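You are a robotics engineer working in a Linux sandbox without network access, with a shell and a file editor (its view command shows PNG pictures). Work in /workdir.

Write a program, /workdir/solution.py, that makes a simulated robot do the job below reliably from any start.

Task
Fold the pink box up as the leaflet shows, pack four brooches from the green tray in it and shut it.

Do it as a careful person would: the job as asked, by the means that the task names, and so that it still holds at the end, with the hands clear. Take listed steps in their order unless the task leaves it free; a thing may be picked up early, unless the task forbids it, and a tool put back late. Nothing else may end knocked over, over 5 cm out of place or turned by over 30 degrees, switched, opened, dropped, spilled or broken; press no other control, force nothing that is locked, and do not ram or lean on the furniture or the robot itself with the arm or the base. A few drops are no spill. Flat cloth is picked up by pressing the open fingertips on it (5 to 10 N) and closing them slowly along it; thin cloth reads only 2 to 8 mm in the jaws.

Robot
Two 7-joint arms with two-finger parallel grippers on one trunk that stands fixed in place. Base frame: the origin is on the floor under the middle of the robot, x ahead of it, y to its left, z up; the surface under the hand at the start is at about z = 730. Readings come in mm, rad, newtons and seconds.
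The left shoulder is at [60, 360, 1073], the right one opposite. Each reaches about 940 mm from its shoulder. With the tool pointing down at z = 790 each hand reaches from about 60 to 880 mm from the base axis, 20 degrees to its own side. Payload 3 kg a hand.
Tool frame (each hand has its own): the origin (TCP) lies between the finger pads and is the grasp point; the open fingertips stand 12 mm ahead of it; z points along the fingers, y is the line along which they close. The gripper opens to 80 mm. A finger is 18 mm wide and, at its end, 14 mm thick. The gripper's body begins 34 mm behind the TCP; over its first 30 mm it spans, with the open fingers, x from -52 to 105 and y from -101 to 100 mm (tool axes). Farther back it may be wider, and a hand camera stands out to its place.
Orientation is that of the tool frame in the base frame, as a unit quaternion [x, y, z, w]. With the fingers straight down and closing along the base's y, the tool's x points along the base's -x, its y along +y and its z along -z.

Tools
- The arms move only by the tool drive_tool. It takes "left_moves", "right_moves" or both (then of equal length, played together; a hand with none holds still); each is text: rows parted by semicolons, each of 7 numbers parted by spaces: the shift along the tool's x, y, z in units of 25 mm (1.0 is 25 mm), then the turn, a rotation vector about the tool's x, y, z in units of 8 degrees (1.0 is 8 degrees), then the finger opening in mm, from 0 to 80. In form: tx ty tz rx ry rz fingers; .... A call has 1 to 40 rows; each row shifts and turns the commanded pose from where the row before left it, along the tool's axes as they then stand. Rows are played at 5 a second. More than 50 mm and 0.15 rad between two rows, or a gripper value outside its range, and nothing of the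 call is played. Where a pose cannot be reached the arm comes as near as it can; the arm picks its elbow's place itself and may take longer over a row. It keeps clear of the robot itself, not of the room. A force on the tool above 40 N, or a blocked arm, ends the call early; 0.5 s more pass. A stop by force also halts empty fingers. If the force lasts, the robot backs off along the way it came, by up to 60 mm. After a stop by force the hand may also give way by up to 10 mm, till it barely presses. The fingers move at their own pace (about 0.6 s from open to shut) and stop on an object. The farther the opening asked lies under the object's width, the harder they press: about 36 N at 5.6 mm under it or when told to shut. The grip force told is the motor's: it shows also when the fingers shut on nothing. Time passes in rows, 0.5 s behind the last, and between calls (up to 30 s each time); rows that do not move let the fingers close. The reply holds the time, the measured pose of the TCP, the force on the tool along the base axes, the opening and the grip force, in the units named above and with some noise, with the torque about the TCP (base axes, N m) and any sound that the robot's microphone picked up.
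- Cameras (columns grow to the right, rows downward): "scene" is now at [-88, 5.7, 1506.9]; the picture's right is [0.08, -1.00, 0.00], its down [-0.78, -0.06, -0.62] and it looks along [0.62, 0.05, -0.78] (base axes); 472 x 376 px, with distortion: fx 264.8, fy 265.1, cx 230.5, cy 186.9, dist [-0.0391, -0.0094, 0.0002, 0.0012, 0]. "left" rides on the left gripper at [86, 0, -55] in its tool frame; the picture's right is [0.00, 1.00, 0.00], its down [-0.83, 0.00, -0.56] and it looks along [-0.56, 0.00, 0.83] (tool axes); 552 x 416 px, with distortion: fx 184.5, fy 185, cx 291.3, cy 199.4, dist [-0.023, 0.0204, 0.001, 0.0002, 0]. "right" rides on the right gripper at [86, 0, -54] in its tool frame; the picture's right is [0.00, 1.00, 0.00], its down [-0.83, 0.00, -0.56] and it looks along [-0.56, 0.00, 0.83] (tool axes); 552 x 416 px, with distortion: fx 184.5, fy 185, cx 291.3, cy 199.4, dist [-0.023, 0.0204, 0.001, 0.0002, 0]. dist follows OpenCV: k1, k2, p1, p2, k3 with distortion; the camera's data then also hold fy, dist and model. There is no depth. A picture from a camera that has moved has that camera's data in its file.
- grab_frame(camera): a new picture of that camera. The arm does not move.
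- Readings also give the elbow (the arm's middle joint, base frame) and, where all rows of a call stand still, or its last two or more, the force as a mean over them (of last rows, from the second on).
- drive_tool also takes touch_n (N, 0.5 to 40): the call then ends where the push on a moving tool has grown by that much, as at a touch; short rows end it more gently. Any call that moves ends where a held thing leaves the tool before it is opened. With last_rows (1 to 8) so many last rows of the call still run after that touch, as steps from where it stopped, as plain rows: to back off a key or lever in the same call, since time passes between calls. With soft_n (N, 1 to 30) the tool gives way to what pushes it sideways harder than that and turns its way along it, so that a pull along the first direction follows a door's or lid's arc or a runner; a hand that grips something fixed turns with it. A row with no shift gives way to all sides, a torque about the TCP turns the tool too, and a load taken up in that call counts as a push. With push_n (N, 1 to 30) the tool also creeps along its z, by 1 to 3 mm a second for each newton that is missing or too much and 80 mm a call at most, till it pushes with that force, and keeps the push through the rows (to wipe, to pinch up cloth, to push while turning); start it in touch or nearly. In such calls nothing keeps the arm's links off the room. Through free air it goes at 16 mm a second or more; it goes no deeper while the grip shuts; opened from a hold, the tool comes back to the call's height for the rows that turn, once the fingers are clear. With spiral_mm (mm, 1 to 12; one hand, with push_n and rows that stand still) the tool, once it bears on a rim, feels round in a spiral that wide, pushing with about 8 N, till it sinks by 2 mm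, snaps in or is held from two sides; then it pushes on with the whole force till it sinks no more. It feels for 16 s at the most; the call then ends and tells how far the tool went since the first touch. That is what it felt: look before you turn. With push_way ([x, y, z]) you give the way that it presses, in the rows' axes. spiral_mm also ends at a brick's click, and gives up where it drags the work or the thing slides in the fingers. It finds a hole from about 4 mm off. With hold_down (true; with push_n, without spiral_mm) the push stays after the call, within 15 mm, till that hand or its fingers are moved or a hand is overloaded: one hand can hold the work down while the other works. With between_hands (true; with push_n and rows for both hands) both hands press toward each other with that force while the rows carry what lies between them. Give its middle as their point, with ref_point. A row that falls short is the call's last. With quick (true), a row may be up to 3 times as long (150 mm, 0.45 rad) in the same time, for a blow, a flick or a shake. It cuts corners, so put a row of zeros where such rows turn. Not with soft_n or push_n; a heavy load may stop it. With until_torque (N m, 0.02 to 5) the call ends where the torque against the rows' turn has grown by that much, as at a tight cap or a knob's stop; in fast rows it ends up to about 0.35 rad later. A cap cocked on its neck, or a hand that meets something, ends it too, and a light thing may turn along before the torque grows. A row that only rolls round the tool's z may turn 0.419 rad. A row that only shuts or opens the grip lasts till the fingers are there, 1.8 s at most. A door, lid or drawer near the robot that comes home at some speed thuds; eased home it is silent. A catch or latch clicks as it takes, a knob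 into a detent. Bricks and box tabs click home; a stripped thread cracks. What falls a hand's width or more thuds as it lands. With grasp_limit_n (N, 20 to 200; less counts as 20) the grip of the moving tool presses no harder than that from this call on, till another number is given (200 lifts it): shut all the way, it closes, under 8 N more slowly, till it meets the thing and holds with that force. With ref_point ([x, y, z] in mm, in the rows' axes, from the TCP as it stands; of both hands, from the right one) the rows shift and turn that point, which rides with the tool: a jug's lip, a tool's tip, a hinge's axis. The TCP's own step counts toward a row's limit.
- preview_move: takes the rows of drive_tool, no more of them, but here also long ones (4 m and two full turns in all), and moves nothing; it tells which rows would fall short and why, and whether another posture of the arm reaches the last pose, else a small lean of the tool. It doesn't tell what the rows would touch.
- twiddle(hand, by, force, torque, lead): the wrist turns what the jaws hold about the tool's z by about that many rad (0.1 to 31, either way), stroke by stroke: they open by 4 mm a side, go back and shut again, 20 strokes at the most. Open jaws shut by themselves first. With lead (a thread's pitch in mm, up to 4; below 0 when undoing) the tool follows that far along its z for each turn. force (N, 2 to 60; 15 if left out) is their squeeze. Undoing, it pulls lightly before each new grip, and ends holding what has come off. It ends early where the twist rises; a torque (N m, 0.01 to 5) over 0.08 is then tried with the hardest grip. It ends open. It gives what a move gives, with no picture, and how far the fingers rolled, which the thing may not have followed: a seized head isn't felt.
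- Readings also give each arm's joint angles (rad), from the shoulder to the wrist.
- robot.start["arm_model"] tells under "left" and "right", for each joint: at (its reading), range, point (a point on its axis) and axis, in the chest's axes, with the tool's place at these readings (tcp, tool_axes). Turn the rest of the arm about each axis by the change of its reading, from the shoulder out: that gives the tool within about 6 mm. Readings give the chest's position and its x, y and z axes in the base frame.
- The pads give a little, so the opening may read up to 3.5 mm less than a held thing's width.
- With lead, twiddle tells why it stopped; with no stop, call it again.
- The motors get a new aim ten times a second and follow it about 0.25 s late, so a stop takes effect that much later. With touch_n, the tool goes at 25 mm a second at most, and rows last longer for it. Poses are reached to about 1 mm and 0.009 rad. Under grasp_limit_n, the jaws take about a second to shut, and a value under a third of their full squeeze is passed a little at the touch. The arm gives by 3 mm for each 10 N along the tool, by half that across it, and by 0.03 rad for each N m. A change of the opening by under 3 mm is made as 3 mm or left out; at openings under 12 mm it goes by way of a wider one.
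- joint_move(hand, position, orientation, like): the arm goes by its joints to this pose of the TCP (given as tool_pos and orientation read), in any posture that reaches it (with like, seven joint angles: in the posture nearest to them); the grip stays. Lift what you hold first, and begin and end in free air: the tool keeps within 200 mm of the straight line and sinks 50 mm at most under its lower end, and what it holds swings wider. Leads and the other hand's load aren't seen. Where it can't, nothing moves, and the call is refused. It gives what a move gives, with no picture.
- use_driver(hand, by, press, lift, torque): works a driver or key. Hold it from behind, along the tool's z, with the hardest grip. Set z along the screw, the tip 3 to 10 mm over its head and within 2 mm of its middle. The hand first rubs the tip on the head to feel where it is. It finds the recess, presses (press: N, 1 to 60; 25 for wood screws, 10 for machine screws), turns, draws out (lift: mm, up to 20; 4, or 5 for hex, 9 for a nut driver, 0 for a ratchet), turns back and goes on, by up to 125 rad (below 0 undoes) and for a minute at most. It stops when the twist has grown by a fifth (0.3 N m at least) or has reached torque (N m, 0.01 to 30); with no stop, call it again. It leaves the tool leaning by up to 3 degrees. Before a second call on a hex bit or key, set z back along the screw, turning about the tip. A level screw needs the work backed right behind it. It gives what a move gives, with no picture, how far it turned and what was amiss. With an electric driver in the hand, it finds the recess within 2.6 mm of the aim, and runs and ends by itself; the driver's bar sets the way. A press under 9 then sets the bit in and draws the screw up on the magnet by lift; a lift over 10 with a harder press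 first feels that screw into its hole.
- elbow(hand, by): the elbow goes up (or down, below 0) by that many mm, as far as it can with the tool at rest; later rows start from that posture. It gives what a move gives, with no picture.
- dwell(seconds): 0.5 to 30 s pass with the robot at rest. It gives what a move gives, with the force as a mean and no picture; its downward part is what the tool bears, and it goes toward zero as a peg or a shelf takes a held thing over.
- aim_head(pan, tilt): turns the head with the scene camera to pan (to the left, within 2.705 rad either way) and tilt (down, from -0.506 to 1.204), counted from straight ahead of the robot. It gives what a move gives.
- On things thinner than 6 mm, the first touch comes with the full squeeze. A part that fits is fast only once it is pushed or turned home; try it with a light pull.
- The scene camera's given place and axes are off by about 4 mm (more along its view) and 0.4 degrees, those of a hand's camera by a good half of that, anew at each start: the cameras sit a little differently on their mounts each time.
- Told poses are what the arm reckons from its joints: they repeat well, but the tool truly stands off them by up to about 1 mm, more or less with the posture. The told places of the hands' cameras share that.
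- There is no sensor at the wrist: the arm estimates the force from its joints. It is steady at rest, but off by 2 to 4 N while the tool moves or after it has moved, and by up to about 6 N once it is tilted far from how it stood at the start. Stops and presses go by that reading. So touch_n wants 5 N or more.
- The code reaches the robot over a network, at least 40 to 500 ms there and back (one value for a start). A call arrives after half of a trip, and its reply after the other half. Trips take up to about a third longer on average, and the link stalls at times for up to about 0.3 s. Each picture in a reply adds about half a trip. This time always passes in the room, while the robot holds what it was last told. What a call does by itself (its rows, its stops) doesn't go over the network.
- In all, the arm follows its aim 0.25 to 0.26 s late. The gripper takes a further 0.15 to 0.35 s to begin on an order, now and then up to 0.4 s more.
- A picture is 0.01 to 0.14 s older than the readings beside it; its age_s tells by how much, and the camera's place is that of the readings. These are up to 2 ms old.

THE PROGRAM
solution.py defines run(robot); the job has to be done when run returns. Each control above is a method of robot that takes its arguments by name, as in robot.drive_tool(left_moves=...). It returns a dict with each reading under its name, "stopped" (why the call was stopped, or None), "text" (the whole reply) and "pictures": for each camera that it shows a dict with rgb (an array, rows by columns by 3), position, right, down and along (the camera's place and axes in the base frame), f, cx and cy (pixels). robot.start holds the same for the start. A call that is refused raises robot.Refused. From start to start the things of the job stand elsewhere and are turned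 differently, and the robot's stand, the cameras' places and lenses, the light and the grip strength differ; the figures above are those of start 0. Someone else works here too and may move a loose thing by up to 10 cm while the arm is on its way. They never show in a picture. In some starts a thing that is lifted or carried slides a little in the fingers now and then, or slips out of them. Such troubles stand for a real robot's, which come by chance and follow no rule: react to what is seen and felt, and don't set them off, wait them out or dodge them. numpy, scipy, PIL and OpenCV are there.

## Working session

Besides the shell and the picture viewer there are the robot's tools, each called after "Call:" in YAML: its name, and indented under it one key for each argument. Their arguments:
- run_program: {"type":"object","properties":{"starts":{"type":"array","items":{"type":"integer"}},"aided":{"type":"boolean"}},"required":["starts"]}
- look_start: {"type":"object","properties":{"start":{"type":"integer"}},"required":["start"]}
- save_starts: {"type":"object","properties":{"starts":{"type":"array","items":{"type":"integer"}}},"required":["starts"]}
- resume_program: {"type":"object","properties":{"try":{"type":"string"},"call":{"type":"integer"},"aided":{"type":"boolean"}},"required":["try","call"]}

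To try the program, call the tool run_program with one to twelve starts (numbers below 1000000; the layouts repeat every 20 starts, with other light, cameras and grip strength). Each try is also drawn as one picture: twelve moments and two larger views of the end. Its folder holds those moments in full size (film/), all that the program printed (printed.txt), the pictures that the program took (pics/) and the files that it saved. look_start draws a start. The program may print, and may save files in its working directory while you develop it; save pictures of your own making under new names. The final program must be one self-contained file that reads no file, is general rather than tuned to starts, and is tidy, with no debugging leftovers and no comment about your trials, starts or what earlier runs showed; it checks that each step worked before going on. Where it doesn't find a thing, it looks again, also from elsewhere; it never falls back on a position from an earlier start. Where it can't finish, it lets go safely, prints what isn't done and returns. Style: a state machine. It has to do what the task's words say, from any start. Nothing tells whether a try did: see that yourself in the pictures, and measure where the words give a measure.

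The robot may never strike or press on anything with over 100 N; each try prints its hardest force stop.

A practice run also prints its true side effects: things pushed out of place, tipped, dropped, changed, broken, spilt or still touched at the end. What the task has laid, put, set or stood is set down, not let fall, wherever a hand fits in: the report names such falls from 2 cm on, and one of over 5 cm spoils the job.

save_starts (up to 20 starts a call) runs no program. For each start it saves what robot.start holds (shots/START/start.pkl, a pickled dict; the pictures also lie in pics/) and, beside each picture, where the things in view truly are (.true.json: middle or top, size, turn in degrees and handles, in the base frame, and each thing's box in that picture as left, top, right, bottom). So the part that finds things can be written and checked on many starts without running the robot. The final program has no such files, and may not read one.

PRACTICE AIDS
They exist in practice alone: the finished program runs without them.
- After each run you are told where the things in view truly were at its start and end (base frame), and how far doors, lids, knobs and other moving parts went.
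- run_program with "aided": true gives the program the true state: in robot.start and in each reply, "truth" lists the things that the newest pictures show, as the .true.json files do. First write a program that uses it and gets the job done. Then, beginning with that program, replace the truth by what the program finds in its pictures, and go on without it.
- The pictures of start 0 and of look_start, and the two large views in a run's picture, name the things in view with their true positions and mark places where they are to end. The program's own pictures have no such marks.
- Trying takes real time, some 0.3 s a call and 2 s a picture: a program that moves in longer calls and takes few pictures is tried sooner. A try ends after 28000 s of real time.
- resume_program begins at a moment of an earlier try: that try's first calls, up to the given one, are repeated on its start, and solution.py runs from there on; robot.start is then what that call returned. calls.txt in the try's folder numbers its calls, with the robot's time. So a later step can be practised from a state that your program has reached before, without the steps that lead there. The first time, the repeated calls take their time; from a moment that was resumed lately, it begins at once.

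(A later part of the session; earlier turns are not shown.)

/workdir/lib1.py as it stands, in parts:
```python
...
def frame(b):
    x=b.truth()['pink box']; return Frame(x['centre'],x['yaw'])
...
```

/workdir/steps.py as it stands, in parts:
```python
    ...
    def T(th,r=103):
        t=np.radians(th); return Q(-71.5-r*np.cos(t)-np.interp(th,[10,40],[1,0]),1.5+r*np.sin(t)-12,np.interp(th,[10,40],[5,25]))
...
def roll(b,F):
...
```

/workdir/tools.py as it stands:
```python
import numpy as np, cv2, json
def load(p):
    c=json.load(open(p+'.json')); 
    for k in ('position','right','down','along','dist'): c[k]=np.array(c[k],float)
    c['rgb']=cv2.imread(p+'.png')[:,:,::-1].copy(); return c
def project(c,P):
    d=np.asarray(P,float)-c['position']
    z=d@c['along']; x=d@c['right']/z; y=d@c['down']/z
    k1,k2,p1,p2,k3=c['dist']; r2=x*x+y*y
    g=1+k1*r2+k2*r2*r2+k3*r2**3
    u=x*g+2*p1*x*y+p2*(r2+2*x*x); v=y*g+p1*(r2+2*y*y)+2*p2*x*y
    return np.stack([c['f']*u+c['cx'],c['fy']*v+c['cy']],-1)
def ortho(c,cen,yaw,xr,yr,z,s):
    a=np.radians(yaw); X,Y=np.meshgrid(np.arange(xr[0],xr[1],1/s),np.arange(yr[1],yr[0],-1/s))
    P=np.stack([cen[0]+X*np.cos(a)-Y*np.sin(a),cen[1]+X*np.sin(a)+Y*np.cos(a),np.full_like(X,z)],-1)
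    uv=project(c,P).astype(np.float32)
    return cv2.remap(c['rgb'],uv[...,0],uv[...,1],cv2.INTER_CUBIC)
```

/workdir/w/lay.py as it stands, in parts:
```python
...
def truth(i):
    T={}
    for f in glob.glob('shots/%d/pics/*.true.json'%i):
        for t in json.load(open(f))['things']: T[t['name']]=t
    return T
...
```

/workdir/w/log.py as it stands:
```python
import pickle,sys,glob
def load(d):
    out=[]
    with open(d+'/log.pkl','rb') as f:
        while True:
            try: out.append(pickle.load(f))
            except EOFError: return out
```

View /workdir/w/o.png

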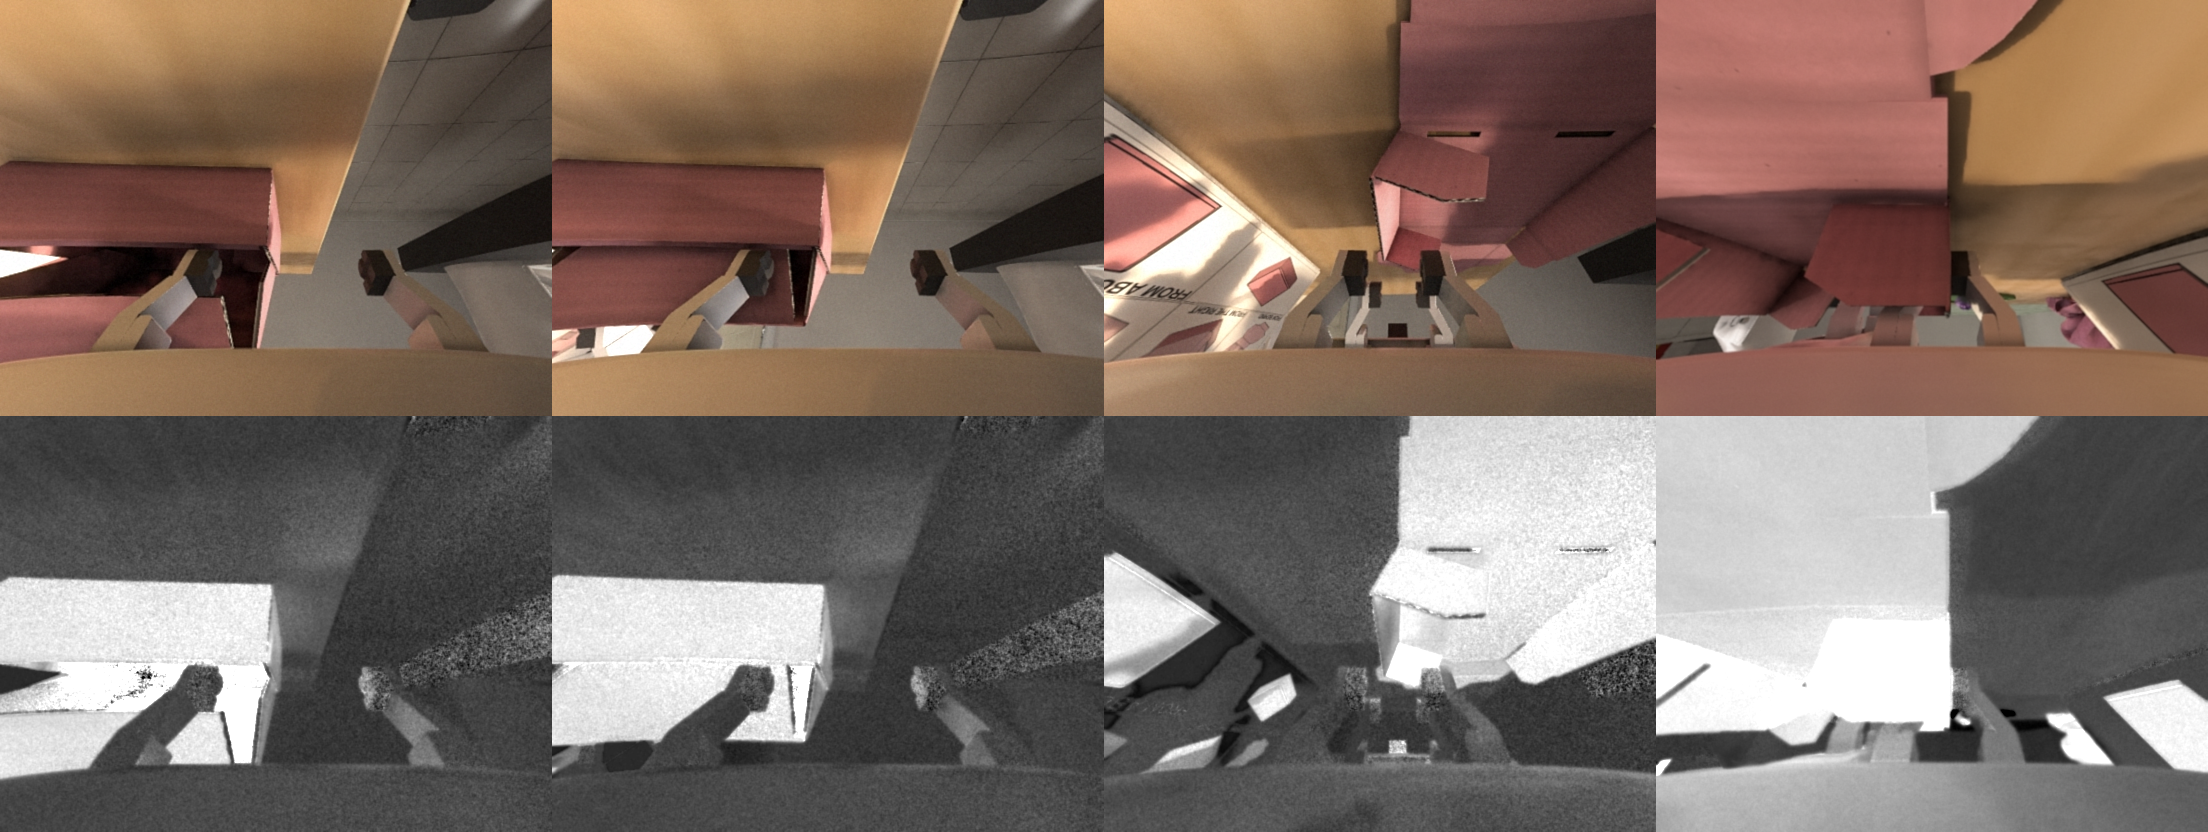

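```bash
mkdir -p /workdir/src; cd /workdir/src; cat > a_model.py <<'E'
"""Fold the pink box, pack four brooches from the green tray in it and shut it.

Lengths are in mm and angles in degrees.  The box frame lies on the table under
the middle of the box's base: v points toward the lid and u to the far side.
"""
from collections import Counter, namedtuple

import cv2
import numpy as np
from scipy.spatial.transform import Rotation

TABLE = 730.0
DOWN = np.diag([-1.0, 1.0, -1.0])
Pose = namedtuple('Pose', 'position axes opening')


class Setback(Exception):
    """A step did not go as planned: let go, look again and decide anew."""


def vec(*values):
    return np.array(values, float)


def way(angle):
    return vec(np.cos(np.radians(angle)), np.sin(np.radians(angle)))


def turn_about(axis, angle):
    return cv2.Rodrigues(np.radians(angle) * np.asarray(axis, float))[0]


def along(end, lean):
    """Tool axes with the jaws closing along v, the wrist leaning to that end of the box."""
    return turn_about((1, 0, 0), -end * lean) @ DOWN


def across(end, lean):
    """Tool axes with the jaws closing along u, wrist and camera toward that end of the box."""
    return turn_about((1, 0, 0), -end * lean) @ turn_about((0, 0, 1), -90 * end) @ DOWN


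# ------------------------------------------------------------------ the box

CARD = 3.0
SIDE_HINGE, SIDE_HEIGHT = 81.5, 48.2
EAR_HINGE = 68.0
WALL_HINGE, WALL_HEIGHT = 71.5, 49.0
LID_LENGTH = 133.5
WING_HINGE, WING_DEPTH = 76.7, 39.0
FLAP_HINGE, FLAP_DEPTH = 254.0, 39.5
SIDES = {1: 'far', -1: 'near'}
ENDS = {1: 'back', -1: 'front'}
Panel = namedtuple('Panel', 'parent hinge outward rim')


def side_name(side):
    return f'{SIDES[side]} side'


def wing_name(side):
    return f'{SIDES[side]} wing'


def ear_name(side, end):
    return f'{SIDES[side]} {ENDS[end]} ear'


def lay_out_blank():
    """The panels of the flat blank, each with its hinge and points round its rim."""
    panels = {}

    def add(name, parent, hinge, outward, corners):
        corners = np.array(corners, float)
        rim = [np.linspace(a, b, max(1, round(np.linalg.norm(b - a) / 6)), endpoint=False)
               for a, b in zip(corners, np.roll(corners, -1, 0))]
        panels[name] = Panel(parent, vec(*hinge, CARD / 2), vec(*outward, 0), np.vstack(rim))

    def add_strip(name, parent, v0, v1, u0, u1):
        add(name, parent, (0, v0), (0, np.sign(v1 - v0)), [(-u0, v0), (u0, v0), (u1, v1), (-u1, v1)])

    add_strip('base', None, -WALL_HINGE, WALL_HINGE, SIDE_HINGE, SIDE_HINGE)
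    add_strip('front wall', 'base', -WALL_HINGE, -120.5, 80.5, 80.5)
    add_strip('wall top', 'front wall', -120.5, -127.5, 77, 77)
    add_strip('inner wall', 'wall top', -127.5, -174, 77, 75)
    add_strip('back wall', 'base', WALL_HINGE, 120.5, 80.5, 80.5)
    add_strip('lid', 'back wall', 120.5, FLAP_HINGE, WING_HINGE, WING_HINGE)
    add_strip('flap', 'lid', FLAP_HINGE, FLAP_HINGE + FLAP_DEPTH, 71, 60.5)
    for side in SIDES:
        wall = [(81.5, -68), (129.7, -68), (129.7, 68), (81.5, 68)]
        wing = [(76.7, 125), (85, 129), (100, 145), (115.7, 173.5), (115.7, 230.5), (76.7, 247)]
        ear = [(83.5, 68), (128.5, 68), (128.5, 107), (119, 126), (83.5, 126)]
        add(side_name(side), 'base', (side * SIDE_HINGE, 0), (side, 0), wall * vec(side, 1))
        add(wing_name(side), 'lid', (side * WING_HINGE, 0), (side, 0), wing * vec(side, 1))
        for end in ENDS:
            add(ear_name(side, end), side_name(side), (0, end * EAR_HINGE), (0, end), ear * vec(side, end))
    return panels


PANELS = lay_out_blank()


class Box:
    """Where the box lies ('x', 'y', 'yaw') and how far each of its panels is folded."""

    def __init__(self, state):
        self.state = {**dict.fromkeys(PANELS, 0.0), **state}
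        self.origin = vec(self['x'], self['y'], TABLE)
        self.axes = turn_about((0, 0, 1), self['yaw'])

    def __getitem__(self, key):
        return self.state[key]

    def changed(self, changes):
        return Box({**self.state, **changes})

    def to_base(self, point):
        return self.origin + self.axes @ np.asarray(point, float)

    def to_box(self, point):
        return (point - self.origin) @ self.axes

    def tool(self, point, axes, spot=(0, 0, 12), opening=0):
        """The pose that brings a spot of the tool to a point, with these axes (box frame)."""
        axes = self.axes @ axes
        return Pose(self.to_base(point) - axes @ vec(*spot), axes, opening)

    def faces(self, eye):
        """The rim of each panel's face that is turned to the eye, in the base frame."""
        frames, faces = {None: (self.axes, self.origin)}, []
        for name, panel in PANELS.items():
            axes, origin = frames[panel.parent]
            fold = turn_about((panel.outward[1], -panel.outward[0], 0), self[name])
            axes, origin = axes @ fold, origin + axes @ (panel.hinge - fold @ panel.hinge)
            frames[name] = axes, origin
            depth = CARD if (eye - origin) @ axes[:, 2] > CARD / 2 else 0
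            faces.append(panel.rim @ axes[:, :2].T + origin + depth * axes[:, 2])
        return faces


E
cat > b_see.py <<'E'
# --------------------------------------------------------------- perception

def colour_logs(rgb):
    """Red and blue against green as logarithms, which shade and exposure leave alone."""
    logs = np.log(cv2.GaussianBlur(rgb.astype(np.float32), (0, 0), 0.6) + 4)
    return np.dstack([logs[..., 0] - logs[..., 1], logs[..., 2] - logs[..., 1]])


class Camera:
    """What is learnt of a camera: the table's colour in it, and how it sits on its mount."""

    def __init__(self, name, shot):
        self.name = name
        self.mount = np.zeros(6)
        logs = colour_logs(shot['rgb']).reshape(-1, 2)
        self.wood = vec(0.21, -0.31)
        for radius in (0.2, 0.15, 0.1, 0.06, 0.06):
            near = np.linalg.norm(logs - self.wood, axis=1) < radius
            if near.any():
                self.wood = np.median(logs[near], axis=0)


class View:
    """One picture, as maps of how pink, wooden, purple and green each pixel is."""

    FINGER_SLOPE = 0.245

    def __init__(self, camera, shot):
        self.camera, self.shot = camera, shot
        self.axes = np.array([shot['right'], shot['down'], shot['along']], float)
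        red, blue = np.moveaxis(colour_logs(shot['rgb']) - camera.wood.astype(np.float32), 2, 0)
        self.purple = np.clip((blue - 0.55) / 0.25, 0, 1) * (red > -0.05)
        self.pink = np.clip((red + 0.55 * blue) / 0.34, 0, 1.2)
        self.wood = (np.hypot(red / 0.1, blue / 0.15) < 1).astype(np.float32)
        self.green = (red < -0.3).astype(np.float32)
        self.clear = np.ones_like(self.pink)
        if camera.name != 'scene':
            self.clear[int(shot['cy'] + self.FINGER_SLOPE * shot['f']):] = 0
        self.evidence = self.clear * (1.5 * np.minimum(self.pink, 1) - 0.5 - 0.5 * self.wood)

    def placed(self, mount=None):
        mount = self.camera.mount if mount is None else mount
        return self.shot['position'] + mount[:3] @ self.axes, turn_about(mount[3:], 1) @ self.axes

    @property
    def eye(self):
        return self.placed()[0]

    def project(self, points, mount=None):
        eye, axes = self.placed(mount)
        local = (points - eye) @ axes.T
        x, y = np.moveaxis(local[..., :2] / np.maximum(local[..., 2:], 5), -1, 0)
        k1, k2, p1, p2, k3 = self.shot['dist']
        r2 = np.minimum(x * x + y * y, 4)
        gain = 1 + r2 * (k1 + r2 * (k2 + r2 * k3))
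        x, y = (x * gain + 2 * p1 * x * y + p2 * (r2 + 2 * x * x),
                y * gain + 2 * p2 * x * y + p1 * (r2 + 2 * y * y))
        return np.stack([self.shot['f'] * x + self.shot['cx'], self.shot['fy'] * y + self.shot['cy']], -1)

    def from_above(self, layer, xs, ys, height):
        """A map of this picture resampled on a level grid; rows follow xs, columns ys."""
        x, y = np.meshgrid(xs, ys, indexing='ij')
        return sample(layer, self.project(np.dstack([x, y, np.full(x.shape, TABLE + height)])))

    def silhouette(self, box):
        return paint(self.pink.shape, [self.project(face) for face in box.faces(self.eye)])

    def support(self, box):
        return float((self.silhouette(box) * self.evidence).sum())


def sample(layer, pixels):
    pixels = pixels.astype(np.float32)
    return cv2.remap(layer, pixels[..., 0], pixels[..., 1], cv2.INTER_LINEAR)


def paint(shape, polygons):
    mask = np.zeros(shape, np.uint8)
    for polygon in polygons:
        cv2.fillPoly(mask, [np.round(np.clip(polygon, -1e4, 1e4) * 16).astype(np.int32)], 1, shift=4)
    return mask.astype(np.float32)


def search_box(view, box, reach, turns):
    """Slide and turn the box over the table until its silhouette covers the most pink."""
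    cell, half, eye = 4.0, 90, view.eye
    span = np.arange(-half - reach // cell, half + reach // cell + 1) * cell
    evidence = view.from_above(view.evidence, box['x'] + span, box['y'] + span, CARD)
    found = []
    for turn in turns:
        turned = box.changed({'yaw': box['yaw'] + turn})
        shadows = [eye + (face - eye) * (TABLE + CARD - eye[2]) / np.minimum(face[:, 2:] - eye[2], -1)
                   for face in turned.faces(eye)]
        shape = paint((2 * half + 1,) * 2, [(s - box.origin)[:, 1::-1] / cell + half for s in shadows])
        _, score, _, (column, row) = cv2.minMaxLoc(cv2.matchTemplate(evidence, shape, cv2.TM_CCORR))
        found.append((score, {'x': box['x'] + span[row + half], 'y': box['y'] + span[column + half],
                              'yaw': turned['yaw']}))
    return box.changed(max(found, key=lambda item: item[0])[1])


def scan_folds(views, box, names):
    """Try each of these folds through its whole range; where the views can't tell, keep it."""
    for name in names:
        angles = np.append(np.arange(0, 141, 5.0), box[name])
        support = [sum(view.support(box.changed({name: angle})) for view in views) for angle in angles]
        box = box.changed({name: angles[np.argmax(support - 0.7 * np.abs(angles - box[name]))]})
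    return box


def rim_pixels(view, box, mount=None):
    """The middle of each piece of rim in the picture, and its outward normal."""
    middles, normals = [], []
    for face in box.faces(view.eye):
        start = view.project(face, mount)
        end = np.roll(start, -1, 0)
        sense = np.sign(np.sum(start[:, 0] * end[:, 1] - start[:, 1] * end[:, 0]))
        middles.append((start + end) / 2)
        normals.append(sense * (end - start)[:, ::-1] * (1, -1))
    normals = np.vstack(normals)
    return np.vstack(middles), normals / (np.linalg.norm(normals, axis=1, keepdims=True) + 1e-9)


def match_edges(view, box, reach):
    """For the rim pieces on the silhouette: index, normal, and the pink edge's place and offset."""
    middles, normals = rim_pixels(view, box)
    probes = middles[:, None] + normals[:, None] * vec(-3, 2.5, 5)[:, None]
    covered, clear = sample(view.silhouette(box), probes), sample(view.clear, probes)
    index = np.flatnonzero((covered[:, 0] > 0.9) & (covered[:, 1:].max(1) < 0.1) & (clear.min(1) > 0.9))
    middles, normals = middles[index], normals[index]
    if not len(index):
        return index, normals, np.zeros(0), np.zeros(0)
    steps = np.arange(-reach - 3, reach + 3.1, 0.5, dtype=np.float32)
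    lines = middles[:, None] + normals[:, None] * steps[:, None]
    kernel = np.float32([[1, 2, 2, 1, 0, -1, -2, -2, -1]]) / 6
    drop = cv2.filter2D(sample(view.pink, lines), -1, kernel) * (sample(view.clear, lines) > 0.9)
    best = 5 + np.argmax((drop * (1 - 0.3 * (steps / reach) ** 2))[:, 5:-5], axis=1)
    before, peak, after = (drop[np.arange(len(index)), best + k] for k in (-1, 0, 1))
    offsets = steps[best] + np.clip(0.25 * (after - before) / (2 * peak - before - after + 1e-6), -0.5, 0.5)
    offsets[peak < 0.3] = 100
    return index, normals, np.sum(middles * normals, 1) + offsets, offsets


def fit_box(views, box, folds=(), cameras=(), reaches=(12, 8, 5, 3, 3)):
    """Fit the box's place, these folds and these cameras' mounts to the pink edges in the views."""
    keys = ['x', 'y', 'yaw', *folds]
    spread = vec(20, 20, 5, *[10] * len(folds), *[1, 1, 1.5, 0.1, 0.1, 0.1] * len(cameras))
    prior = vec(*[box[key] for key in keys], *np.zeros(6 * len(cameras)))

    def unpack(values):
        return box.changed(dict(zip(keys, values))), dict(zip(cameras, values[len(keys):].reshape(-1, 6)))

    def errors(values, matches):
        trial, mounts = unpack(values)
        return np.concatenate([np.sum(rim_pixels(view, trial, mounts.get(view.camera))[0][index] * normals, 1) - edge
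                               for view, (index, normals, edge, _) in zip(views, matches)])

    values = prior.copy()
    for reach in (*reaches, None):
        fitted, mounts = unpack(values)
        for camera, mount in mounts.items():
            camera.mount = mount
        if reach is None:
            return fitted
        matches = [match_edges(view, fitted, reach) for view in views]
        error = errors(values, matches)
        slopes = np.stack([(errors(values + 0.01 * nudge, matches) - error) / 0.01 for nudge in np.diag(spread)], 1)
        step = np.zeros(len(values))
        for scale in (reach, reach / 2, reach / 4):
            weighted = slopes.T / (1 + ((error + slopes @ step) / scale) ** 2) ** 2
            step = np.linalg.solve(weighted @ slopes + np.eye(len(step)), (prior - values) / spread - weighted @ error)
        values = values + step * spread


def agreement(views, box):
    """The share of the box's silhouette that has a pink edge right on it."""
    offsets = np.concatenate([match_edges(view, box, 3)[3] for view in views])
    return np.sum(np.abs(offsets) < 1.5) / max(len(offsets), 20)


E
cd ..; cat > w/t1.py <<'E'
import sys,time,pickle; sys.path[:0]=['/workdir','/workdir/w']
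exec(open('src/a_model.py').read()+open('src/b_see.py').read())
from lay import truth
import tools
np.set_printoptions(precision=2,suppress=True,linewidth=200)
def draw(view,box,reach=3):
    im=cv2.resize(view.shot['rgb'],None,fx=2,fy=2,interpolation=cv2.INTER_CUBIC)
    m,n=rim_pixels(view,box); idx,nn,e,o=match_edges(view,box,reach)
    for p in m: cv2.circle(im,tuple(np.clip(np.round((p*2+0.5)*8),-9e4,9e4).astype(int)),6,(0,0,255),-1,cv2.LINE_AA,3)
    for p,k in zip(m[idx],o): cv2.circle(im,tuple(np.round((p*2+0.5)*8).astype(int)),12,(0,255,0) if abs(k)<1.5 else (255,0,0),-1,cv2.LINE_AA,3)
    return im
if __name__=='__main__':
  for i in range(20):
    S=pickle.load(open('shots/%d/start.pkl'%i,'rb')); T=truth(i)['pink box']
    cams={n:Camera(n,s) for n,s in S['pictures'].items()}
    v=View(cams['scene'],S['pictures']['scene'])
    t=time.time(); b=search_box(v,Box({'x':560,'y':100,'yaw':0}),400,range(-180,180,4)); t1=time.time()-t
    f=fit_box([v],b,reaches=(4,3,3))
    print(i,*[c.wood for c in cams.values()],vec(b['x'],b['y'],b['yaw'])-(*T['centre'][:2],T['yaw']),vec(f['x'],f['y'],f['yaw'])-(*T['centre'][:2],T['yaw']),'%.2f %.2f %.1fs'%(agreement([v],f),v.support(f)/v.silhouette(f).sum(),t1))
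E
python3 w/t1.py
```

```text
0 [ 0.25 -0.37] [ 0.24 -0.34] [ 0.2  -0.32] [-4. -3. -1.] [-0.69 -2.44  0.44] 0.97 0.86 0.5s
1 [ 0.18 -0.3 ] [ 0.18 -0.28] [ 0.2  -0.31] [0. 0. 0.] [-0.87  0.38  0.01] 1.00 0.90 0.4s
2 [ 0.23 -0.32] [ 0.25 -0.34] [ 0.21 -0.33] [-4. -2. -2.] [-3.22 -2.28 -0.16] 1.00 0.91 0.4s
3 [ 0.12 -0.11] [ 0.24 -0.37] [ 0.22 -0.35] [ 5.  7. -1.] [ 2.47  3.8  -0.23] 1.00 0.93 0.4s
4 [ 0.24 -0.32] [ 0.26 -0.31] [ 0.18 -0.3 ] [-1.  1.  1.] [-0.79 -0.28  0.41] 1.00 0.89 0.4s
5 [ 0.26 -0.3 ] [ 0.27 -0.31] [ 0.23 -0.29] [8. 4. 2.] [7.42 1.91 0.77] 0.96 0.92 0.4s
6 [ 0.22 -0.32] [ 0.23 -0.32] [ 0.23 -0.31] [ 1.  1. -1.] [ 1.34  0.49 -0.68] 1.00 0.88 0.4s
7 [ 0.27 -0.35] [ 0.23 -0.34] [ 0.23 -0.33] [ 1.  7. -2.] [0.44 7.49 0.04] 0.97 0.92 0.4s
8 [ 0.19 -0.26] [ 0.18 -0.25] [ 0.16 -0.26] [ 0. -2. -1.] [ 0.37 -1.87 -0.46] 1.00 0.93 0.4s
9 [ 0.26 -0.32] [ 0.23 -0.29] [ 0.22 -0.29] [ 7. -2.  2.] [ 2.61 -2.96  0.19] 0.96 0.93 0.4s
10 [ 0.12 -0.22] [ 0.14 -0.21] [ 0.18 -0.25] [13. 15.  0.] [ 9.67 11.43  0.04] 0.86 0.86 0.4s
11 [ 0.21 -0.33] [ 0.21 -0.35] [ 0.17 -0.3 ] [5. 5. 0.] [2.   2.65 0.25] 0.98 0.91 0.4s
12 [ 0.15 -0.27] [ 0.17 -0.27] [ 0.16 -0.29] [16.  8.  2.] [12.95  7.11  0.6 ] 1.00 0.90 0.5s
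13 [ 0.16 -0.27] [ 0.16 -0.26] [ 0.16 -0.29] [ 4. -6. -1.] [ 2.78 -4.62  0.04] 1.00 0.90 0.6s
14 [ 0.1 -0.1] [ 0.25 -0.35] [ 0.22 -0.31] [ 0. -5.  1.] [ 0.65 -5.16  0.08] 1.00 0.93 0.6s
15 [ 0.19 -0.28] [ 0.18 -0.27] [ 0.15 -0.26] [-3.  6. -1.] [-4.17  5.45 -0.11] 1.00 0.92 0.4s
16 [ 0.19 -0.3 ] [ 0.22 -0.32] [ 0.25 -0.34] [ 4. -3.  2.] [ 0.23 -4.21  0.09] 1.00 0.83 0.4s
17 [ 0.23 -0.37] [ 0.23 -0.33] [ 0.27 -0.38] [ 2. -2.  1.] [-0.41 -1.18 -0.19] 1.00 0.86 0.5s
18 [ 0.16 -0.28] [ 0.24 -0.33] [ 0.2  -0.28] [15.  2.  1.] [11.81 -0.11  0.72] 0.99 0.93 0.6s
19 [ 0.19 -0.3 ] [ 0.24 -0.37] [ 0.19 -0.36] [9. 5. 0.] [6.53 4.34 0.4 ] 1.00 0.91 0.6s
```

```bash
cd /workdir; python3 - <<'E'
import re
s=open('src/b_see.py').read()
old=s[s.index('class Camera:'):s.index('class View:')]
new='''class Camera:
    """What is learnt of a camera: the table's colour in it, and how it sits on its mount."""

    def __init__(self, name, shot, over_table):
        self.name, self.mount, self.wood = name, np.zeros(6), vec(0.21, -0.31)
        grid = over_table[0] + np.arange(-100, 150, 4), over_table[1] + np.arange(-400, 400, 4)
        view = View(self, shot)
        logs = view.from_above(colour_logs(shot['rgb']), *grid, 0)[view.from_above(view.clear, *grid, 0) > 0.9]
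        for radius in (0.2, 0.15, 0.1, 0.06, 0.06):
            near = np.linalg.norm(logs - self.wood, axis=1) < radius
            if near.any():
                self.wood = np.median(logs[near], axis=0)


'''
open('src/b_see.py','w').write(s.replace(old,new))
E
cat > w/t2.py <<'E'
exec(open('w/t1.py').read().split("if __name__")[0])
ims=[]
for i in range(20):
    S=pickle.load(open('shots/%d/start.pkl'%i,'rb'))
    mid=(np.array(S['left_tool_pos'])+S['right_tool_pos'])/2
    cams={n:Camera(n,s,mid) for n,s in S['pictures'].items()}
    v=View(cams['scene'],S['pictures']['scene'])
    g=np.arange(900,200,-4),np.arange(700,-700,-4)
    a=v.from_above(v.shot['rgb'],*g,0); w=np.dstack([v.from_above(l,*g,0) for l in (np.minimum(v.pink,1),v.green,v.wood)])
    ims.append(np.vstack([a,(w*255).astype(np.uint8)])); print(i,mid,cams['scene'].wood)
cv2.imwrite('w/o.png',np.vstack([np.hstack(ims[k:k+5]) for k in range(0,20,5)])[:,:,::-1])
E
python3 w/t2.py | cut -c1-60 | paste - - 
```

```text
0 [ 617.9    26.95 1028.15] [ 0.26 -0.37]	1 [ 624.45   78.2  1021.95] [ 0.17 -0.3 ]
2 [ 532.25  -46.9  1025.1 ] [ 0.22 -0.31]	3 [620.15  60.2  982.55] [ 0.3  -0.41]
4 [ 570.9  -34.1 1022.3] [ 0.24 -0.31]	5 [ 593.7  -105.15 1065.5 ] [ 0.26 -0.3 ]
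6 [519.4  -56.05 992.55] [ 0.22 -0.31]	7 [ 444.   -128.2  1041.05] [ 0.28 -0.36]
8 [593.35 -67.15 978.8 ] [ 0.19 -0.26]	9 [ 579.3   -46.35 1020.4 ] [ 0.26 -0.31]
10 [ 516.7    44.25 1017.8 ] [ 0.12 -0.21]	11 [ 596.65  -10.   1016.85] [ 0.2  -0.32]
12 [ 573.5  -28.3 1032.5] [ 0.14 -0.26]	13 [503.7   60.55 992.75] [ 0.16 -0.27]
14 [ 592.15   23.   1003.  ] [ 0.27 -0.38]	15 [ 525.25   34.   1009.9 ] [ 0.19 -0.29]
16 [ 498.     44.25 1029.65] [ 0.19 -0.3 ]	17 [ 576.7 -124.2 1018.2] [ 0.21 -0.33]
18 [ 589.95   22.25 1004.7 ] [ 0.16 -0.27]	19 [ 523.15   56.45 1023.55] [ 0.18 -0.3 ]
```

View /workdir/w/o.png

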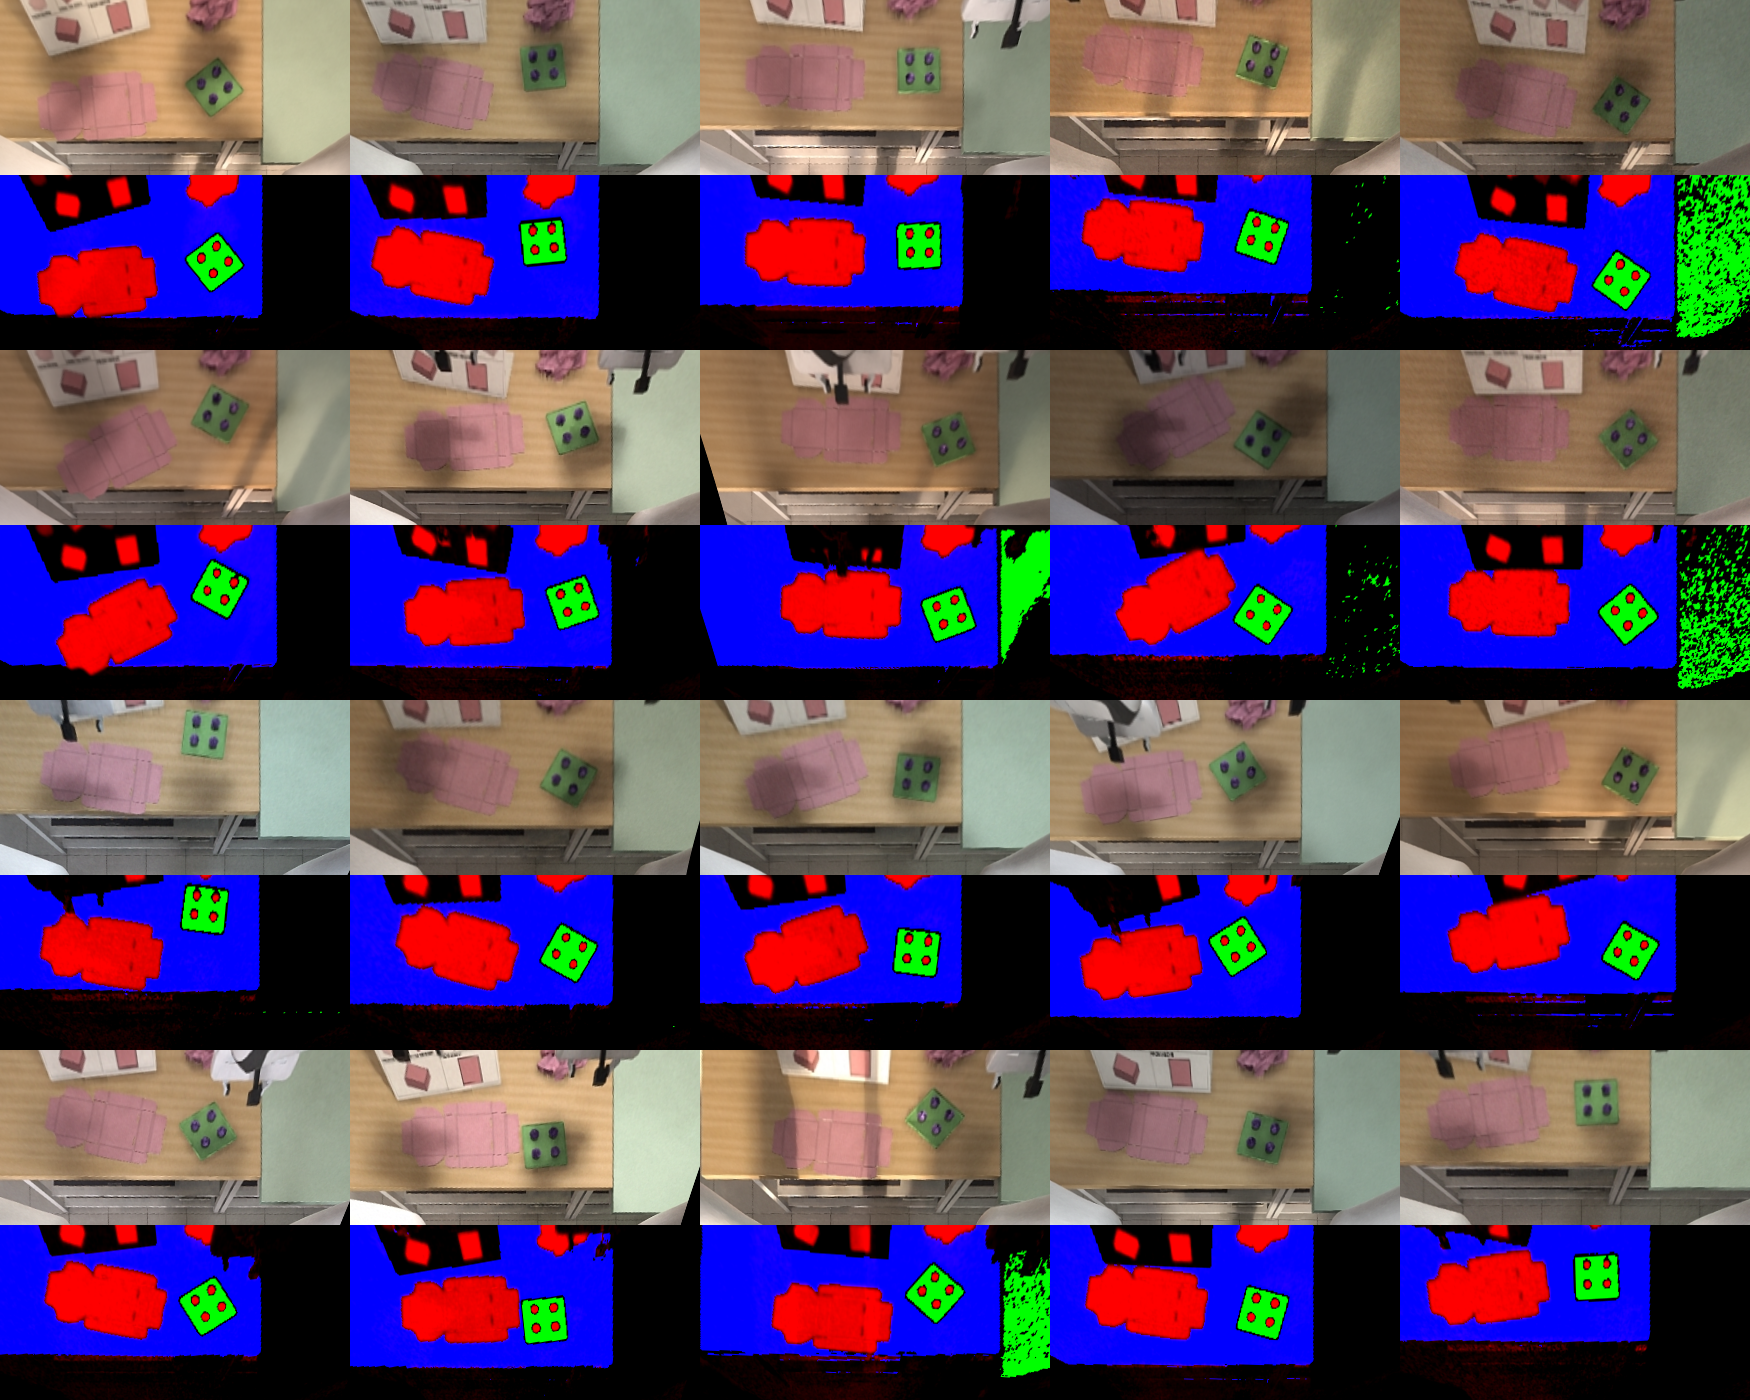

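```bash
cd /workdir; cat > w/t2.py <<'E'
exec(open('w/t1.py').read().split("if __name__")[0])
for i in range(20):
    S=pickle.load(open('shots/%d/start.pkl'%i,'rb')); T=truth(i)
    mid=(np.array(S['left_tool_pos'])+S['right_tool_pos'])/2
    cams={n:Camera(n,s,mid) for n,s in S['pictures'].items()}
    v=View(cams['scene'],S['pictures']['scene'])
    xs,ys=np.arange(200,900,2),np.arange(-700,700,4)
    top=v.from_above(np.maximum(v.wood,v.pink),xs,ys,0)>0.5
    run=cv2.erode(top.astype(np.uint8),np.ones((30,1),np.uint8),anchor=(0,0))
    e=np.median(xs[run.argmax(0)][(ys>-200)&(ys<500)])
    L=v.from_above(colour_logs(v.shot['rgb'])-v.camera.wood.astype(np.float32),xs,ys,0)
    g=T.get('green tray'); s=''
    if g:
        k=L[(abs(xs-g['centre'][0])<12)][:,abs(ys-g['centre'][1])<12].reshape(-1,2); s='tray %s %s'%(g['centre'],np.median(k,0))
    k=L[(abs(xs-600)<50)][:,abs(ys+600)<50].reshape(-1,2)
    b=T['pink box']
    print(i,e,b['centre'][:2],b['yaw'],s,np.median(k,0))
E
python3 w/t2.py; python3 - <<'E'
import sys; sys.path.insert(0,'/workdir/w')
from log import load
for run in ('038','045'):
    L=load('/workdir/runs/%s_start17'%run)
    print([ (t['centre'],t['yaw']) for t in L[-1][0]['truth'] if t['name']=='pink box'])
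E
```

```text
0 338.0 [476.0, 255.0] 5.0 tray [546.0, -155.0, 735.0] [-0.46 -0.16] [-0.26  0.17]
1 332.0 [528.0, 312.0] -12.0 tray [631.0, -73.0, 735.0] [-0.46 -0.14] [-0.27  0.17]
2 376.0 [592.0, 222.0] -2.0 tray [617.0, -170.0, 735.0] [-0.49 -0.15] [-0.28  0.17]
3 432.0 [651.0, 265.0] -7.0 tray [647.0, -149.0, 735.0] [-0.48 -0.14] [-0.26  0.19]
4 330.0 [501.0, 179.0] -13.0 tray [476.0, -183.0, 735.0] [-0.48 -0.16] [-0.31  0.19]
5 338.0 [504.0, 180.0] 26.0 tray [624.0, -175.0, 735.0] [-0.47 -0.14] [-0.27  0.18]
6 334.0 [551.0, 183.0] 5.0 tray [585.0, -189.0, 735.0] [-0.46 -0.18] [-0.27  0.17]
7 332.0 [579.0, 69.0] -2.0 tray [537.0, -295.0, 735.0] [-0.49 -0.16] [-0.31  0.22]
8 380.0 [632.0, 150.0] 29.0  [-0.29  0.19]
9 332.0 [585.0, 206.0] -2.0 tray [537.0, -203.0, 735.0] [-0.46 -0.15] [-0.3   0.18]
10 440.0 [575.0, 221.0] -8.0  [-0.26  0.16]
11 382.0 [591.0, 211.0] -16.0 tray [579.0, -172.0, 735.0] [-0.47 -0.15] [-0.27  0.18]
12 388.0 [600.0, 212.0] 18.0 tray [572.0, -168.0, 735.0] [-0.46 -0.18] [-0.27  0.18]
13 332.0 [552.0, 282.0] 9.0 tray [606.0, -44.0, 735.0] [-0.46 -0.13] [-0.28  0.19]
14 430.0 [668.0, 213.0] 11.0 tray [589.0, -213.0, 735.0] [-0.45 -0.2 ] [-0.28  0.21]
15 380.0 [595.0, 214.0] -11.0 tray [575.0, -134.0, 735.0] [-0.47 -0.15] [-0.26  0.17]
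16 332.0 [560.0, 203.0] 2.0 tray [514.0, -74.0, 735.0] [-0.46 -0.16] [-0.26  0.17]
17 388.0 [526.0, 114.0] -5.0 tray [623.0, -234.0, 735.0] [-0.48 -0.16] [-0.31  0.18]
18 342.0 [573.0, 254.0] -9.0 tray [532.0, -145.0, 735.0] [-0.46 -0.13] [-0.27  0.18]
19 436.0 [643.0, 283.0] 8.0  [-0.27  0.17]
[([536.0, 116.0, 731.0], -3.0)]
[([534.0, 82.0, 731.0], -2.0)]
```

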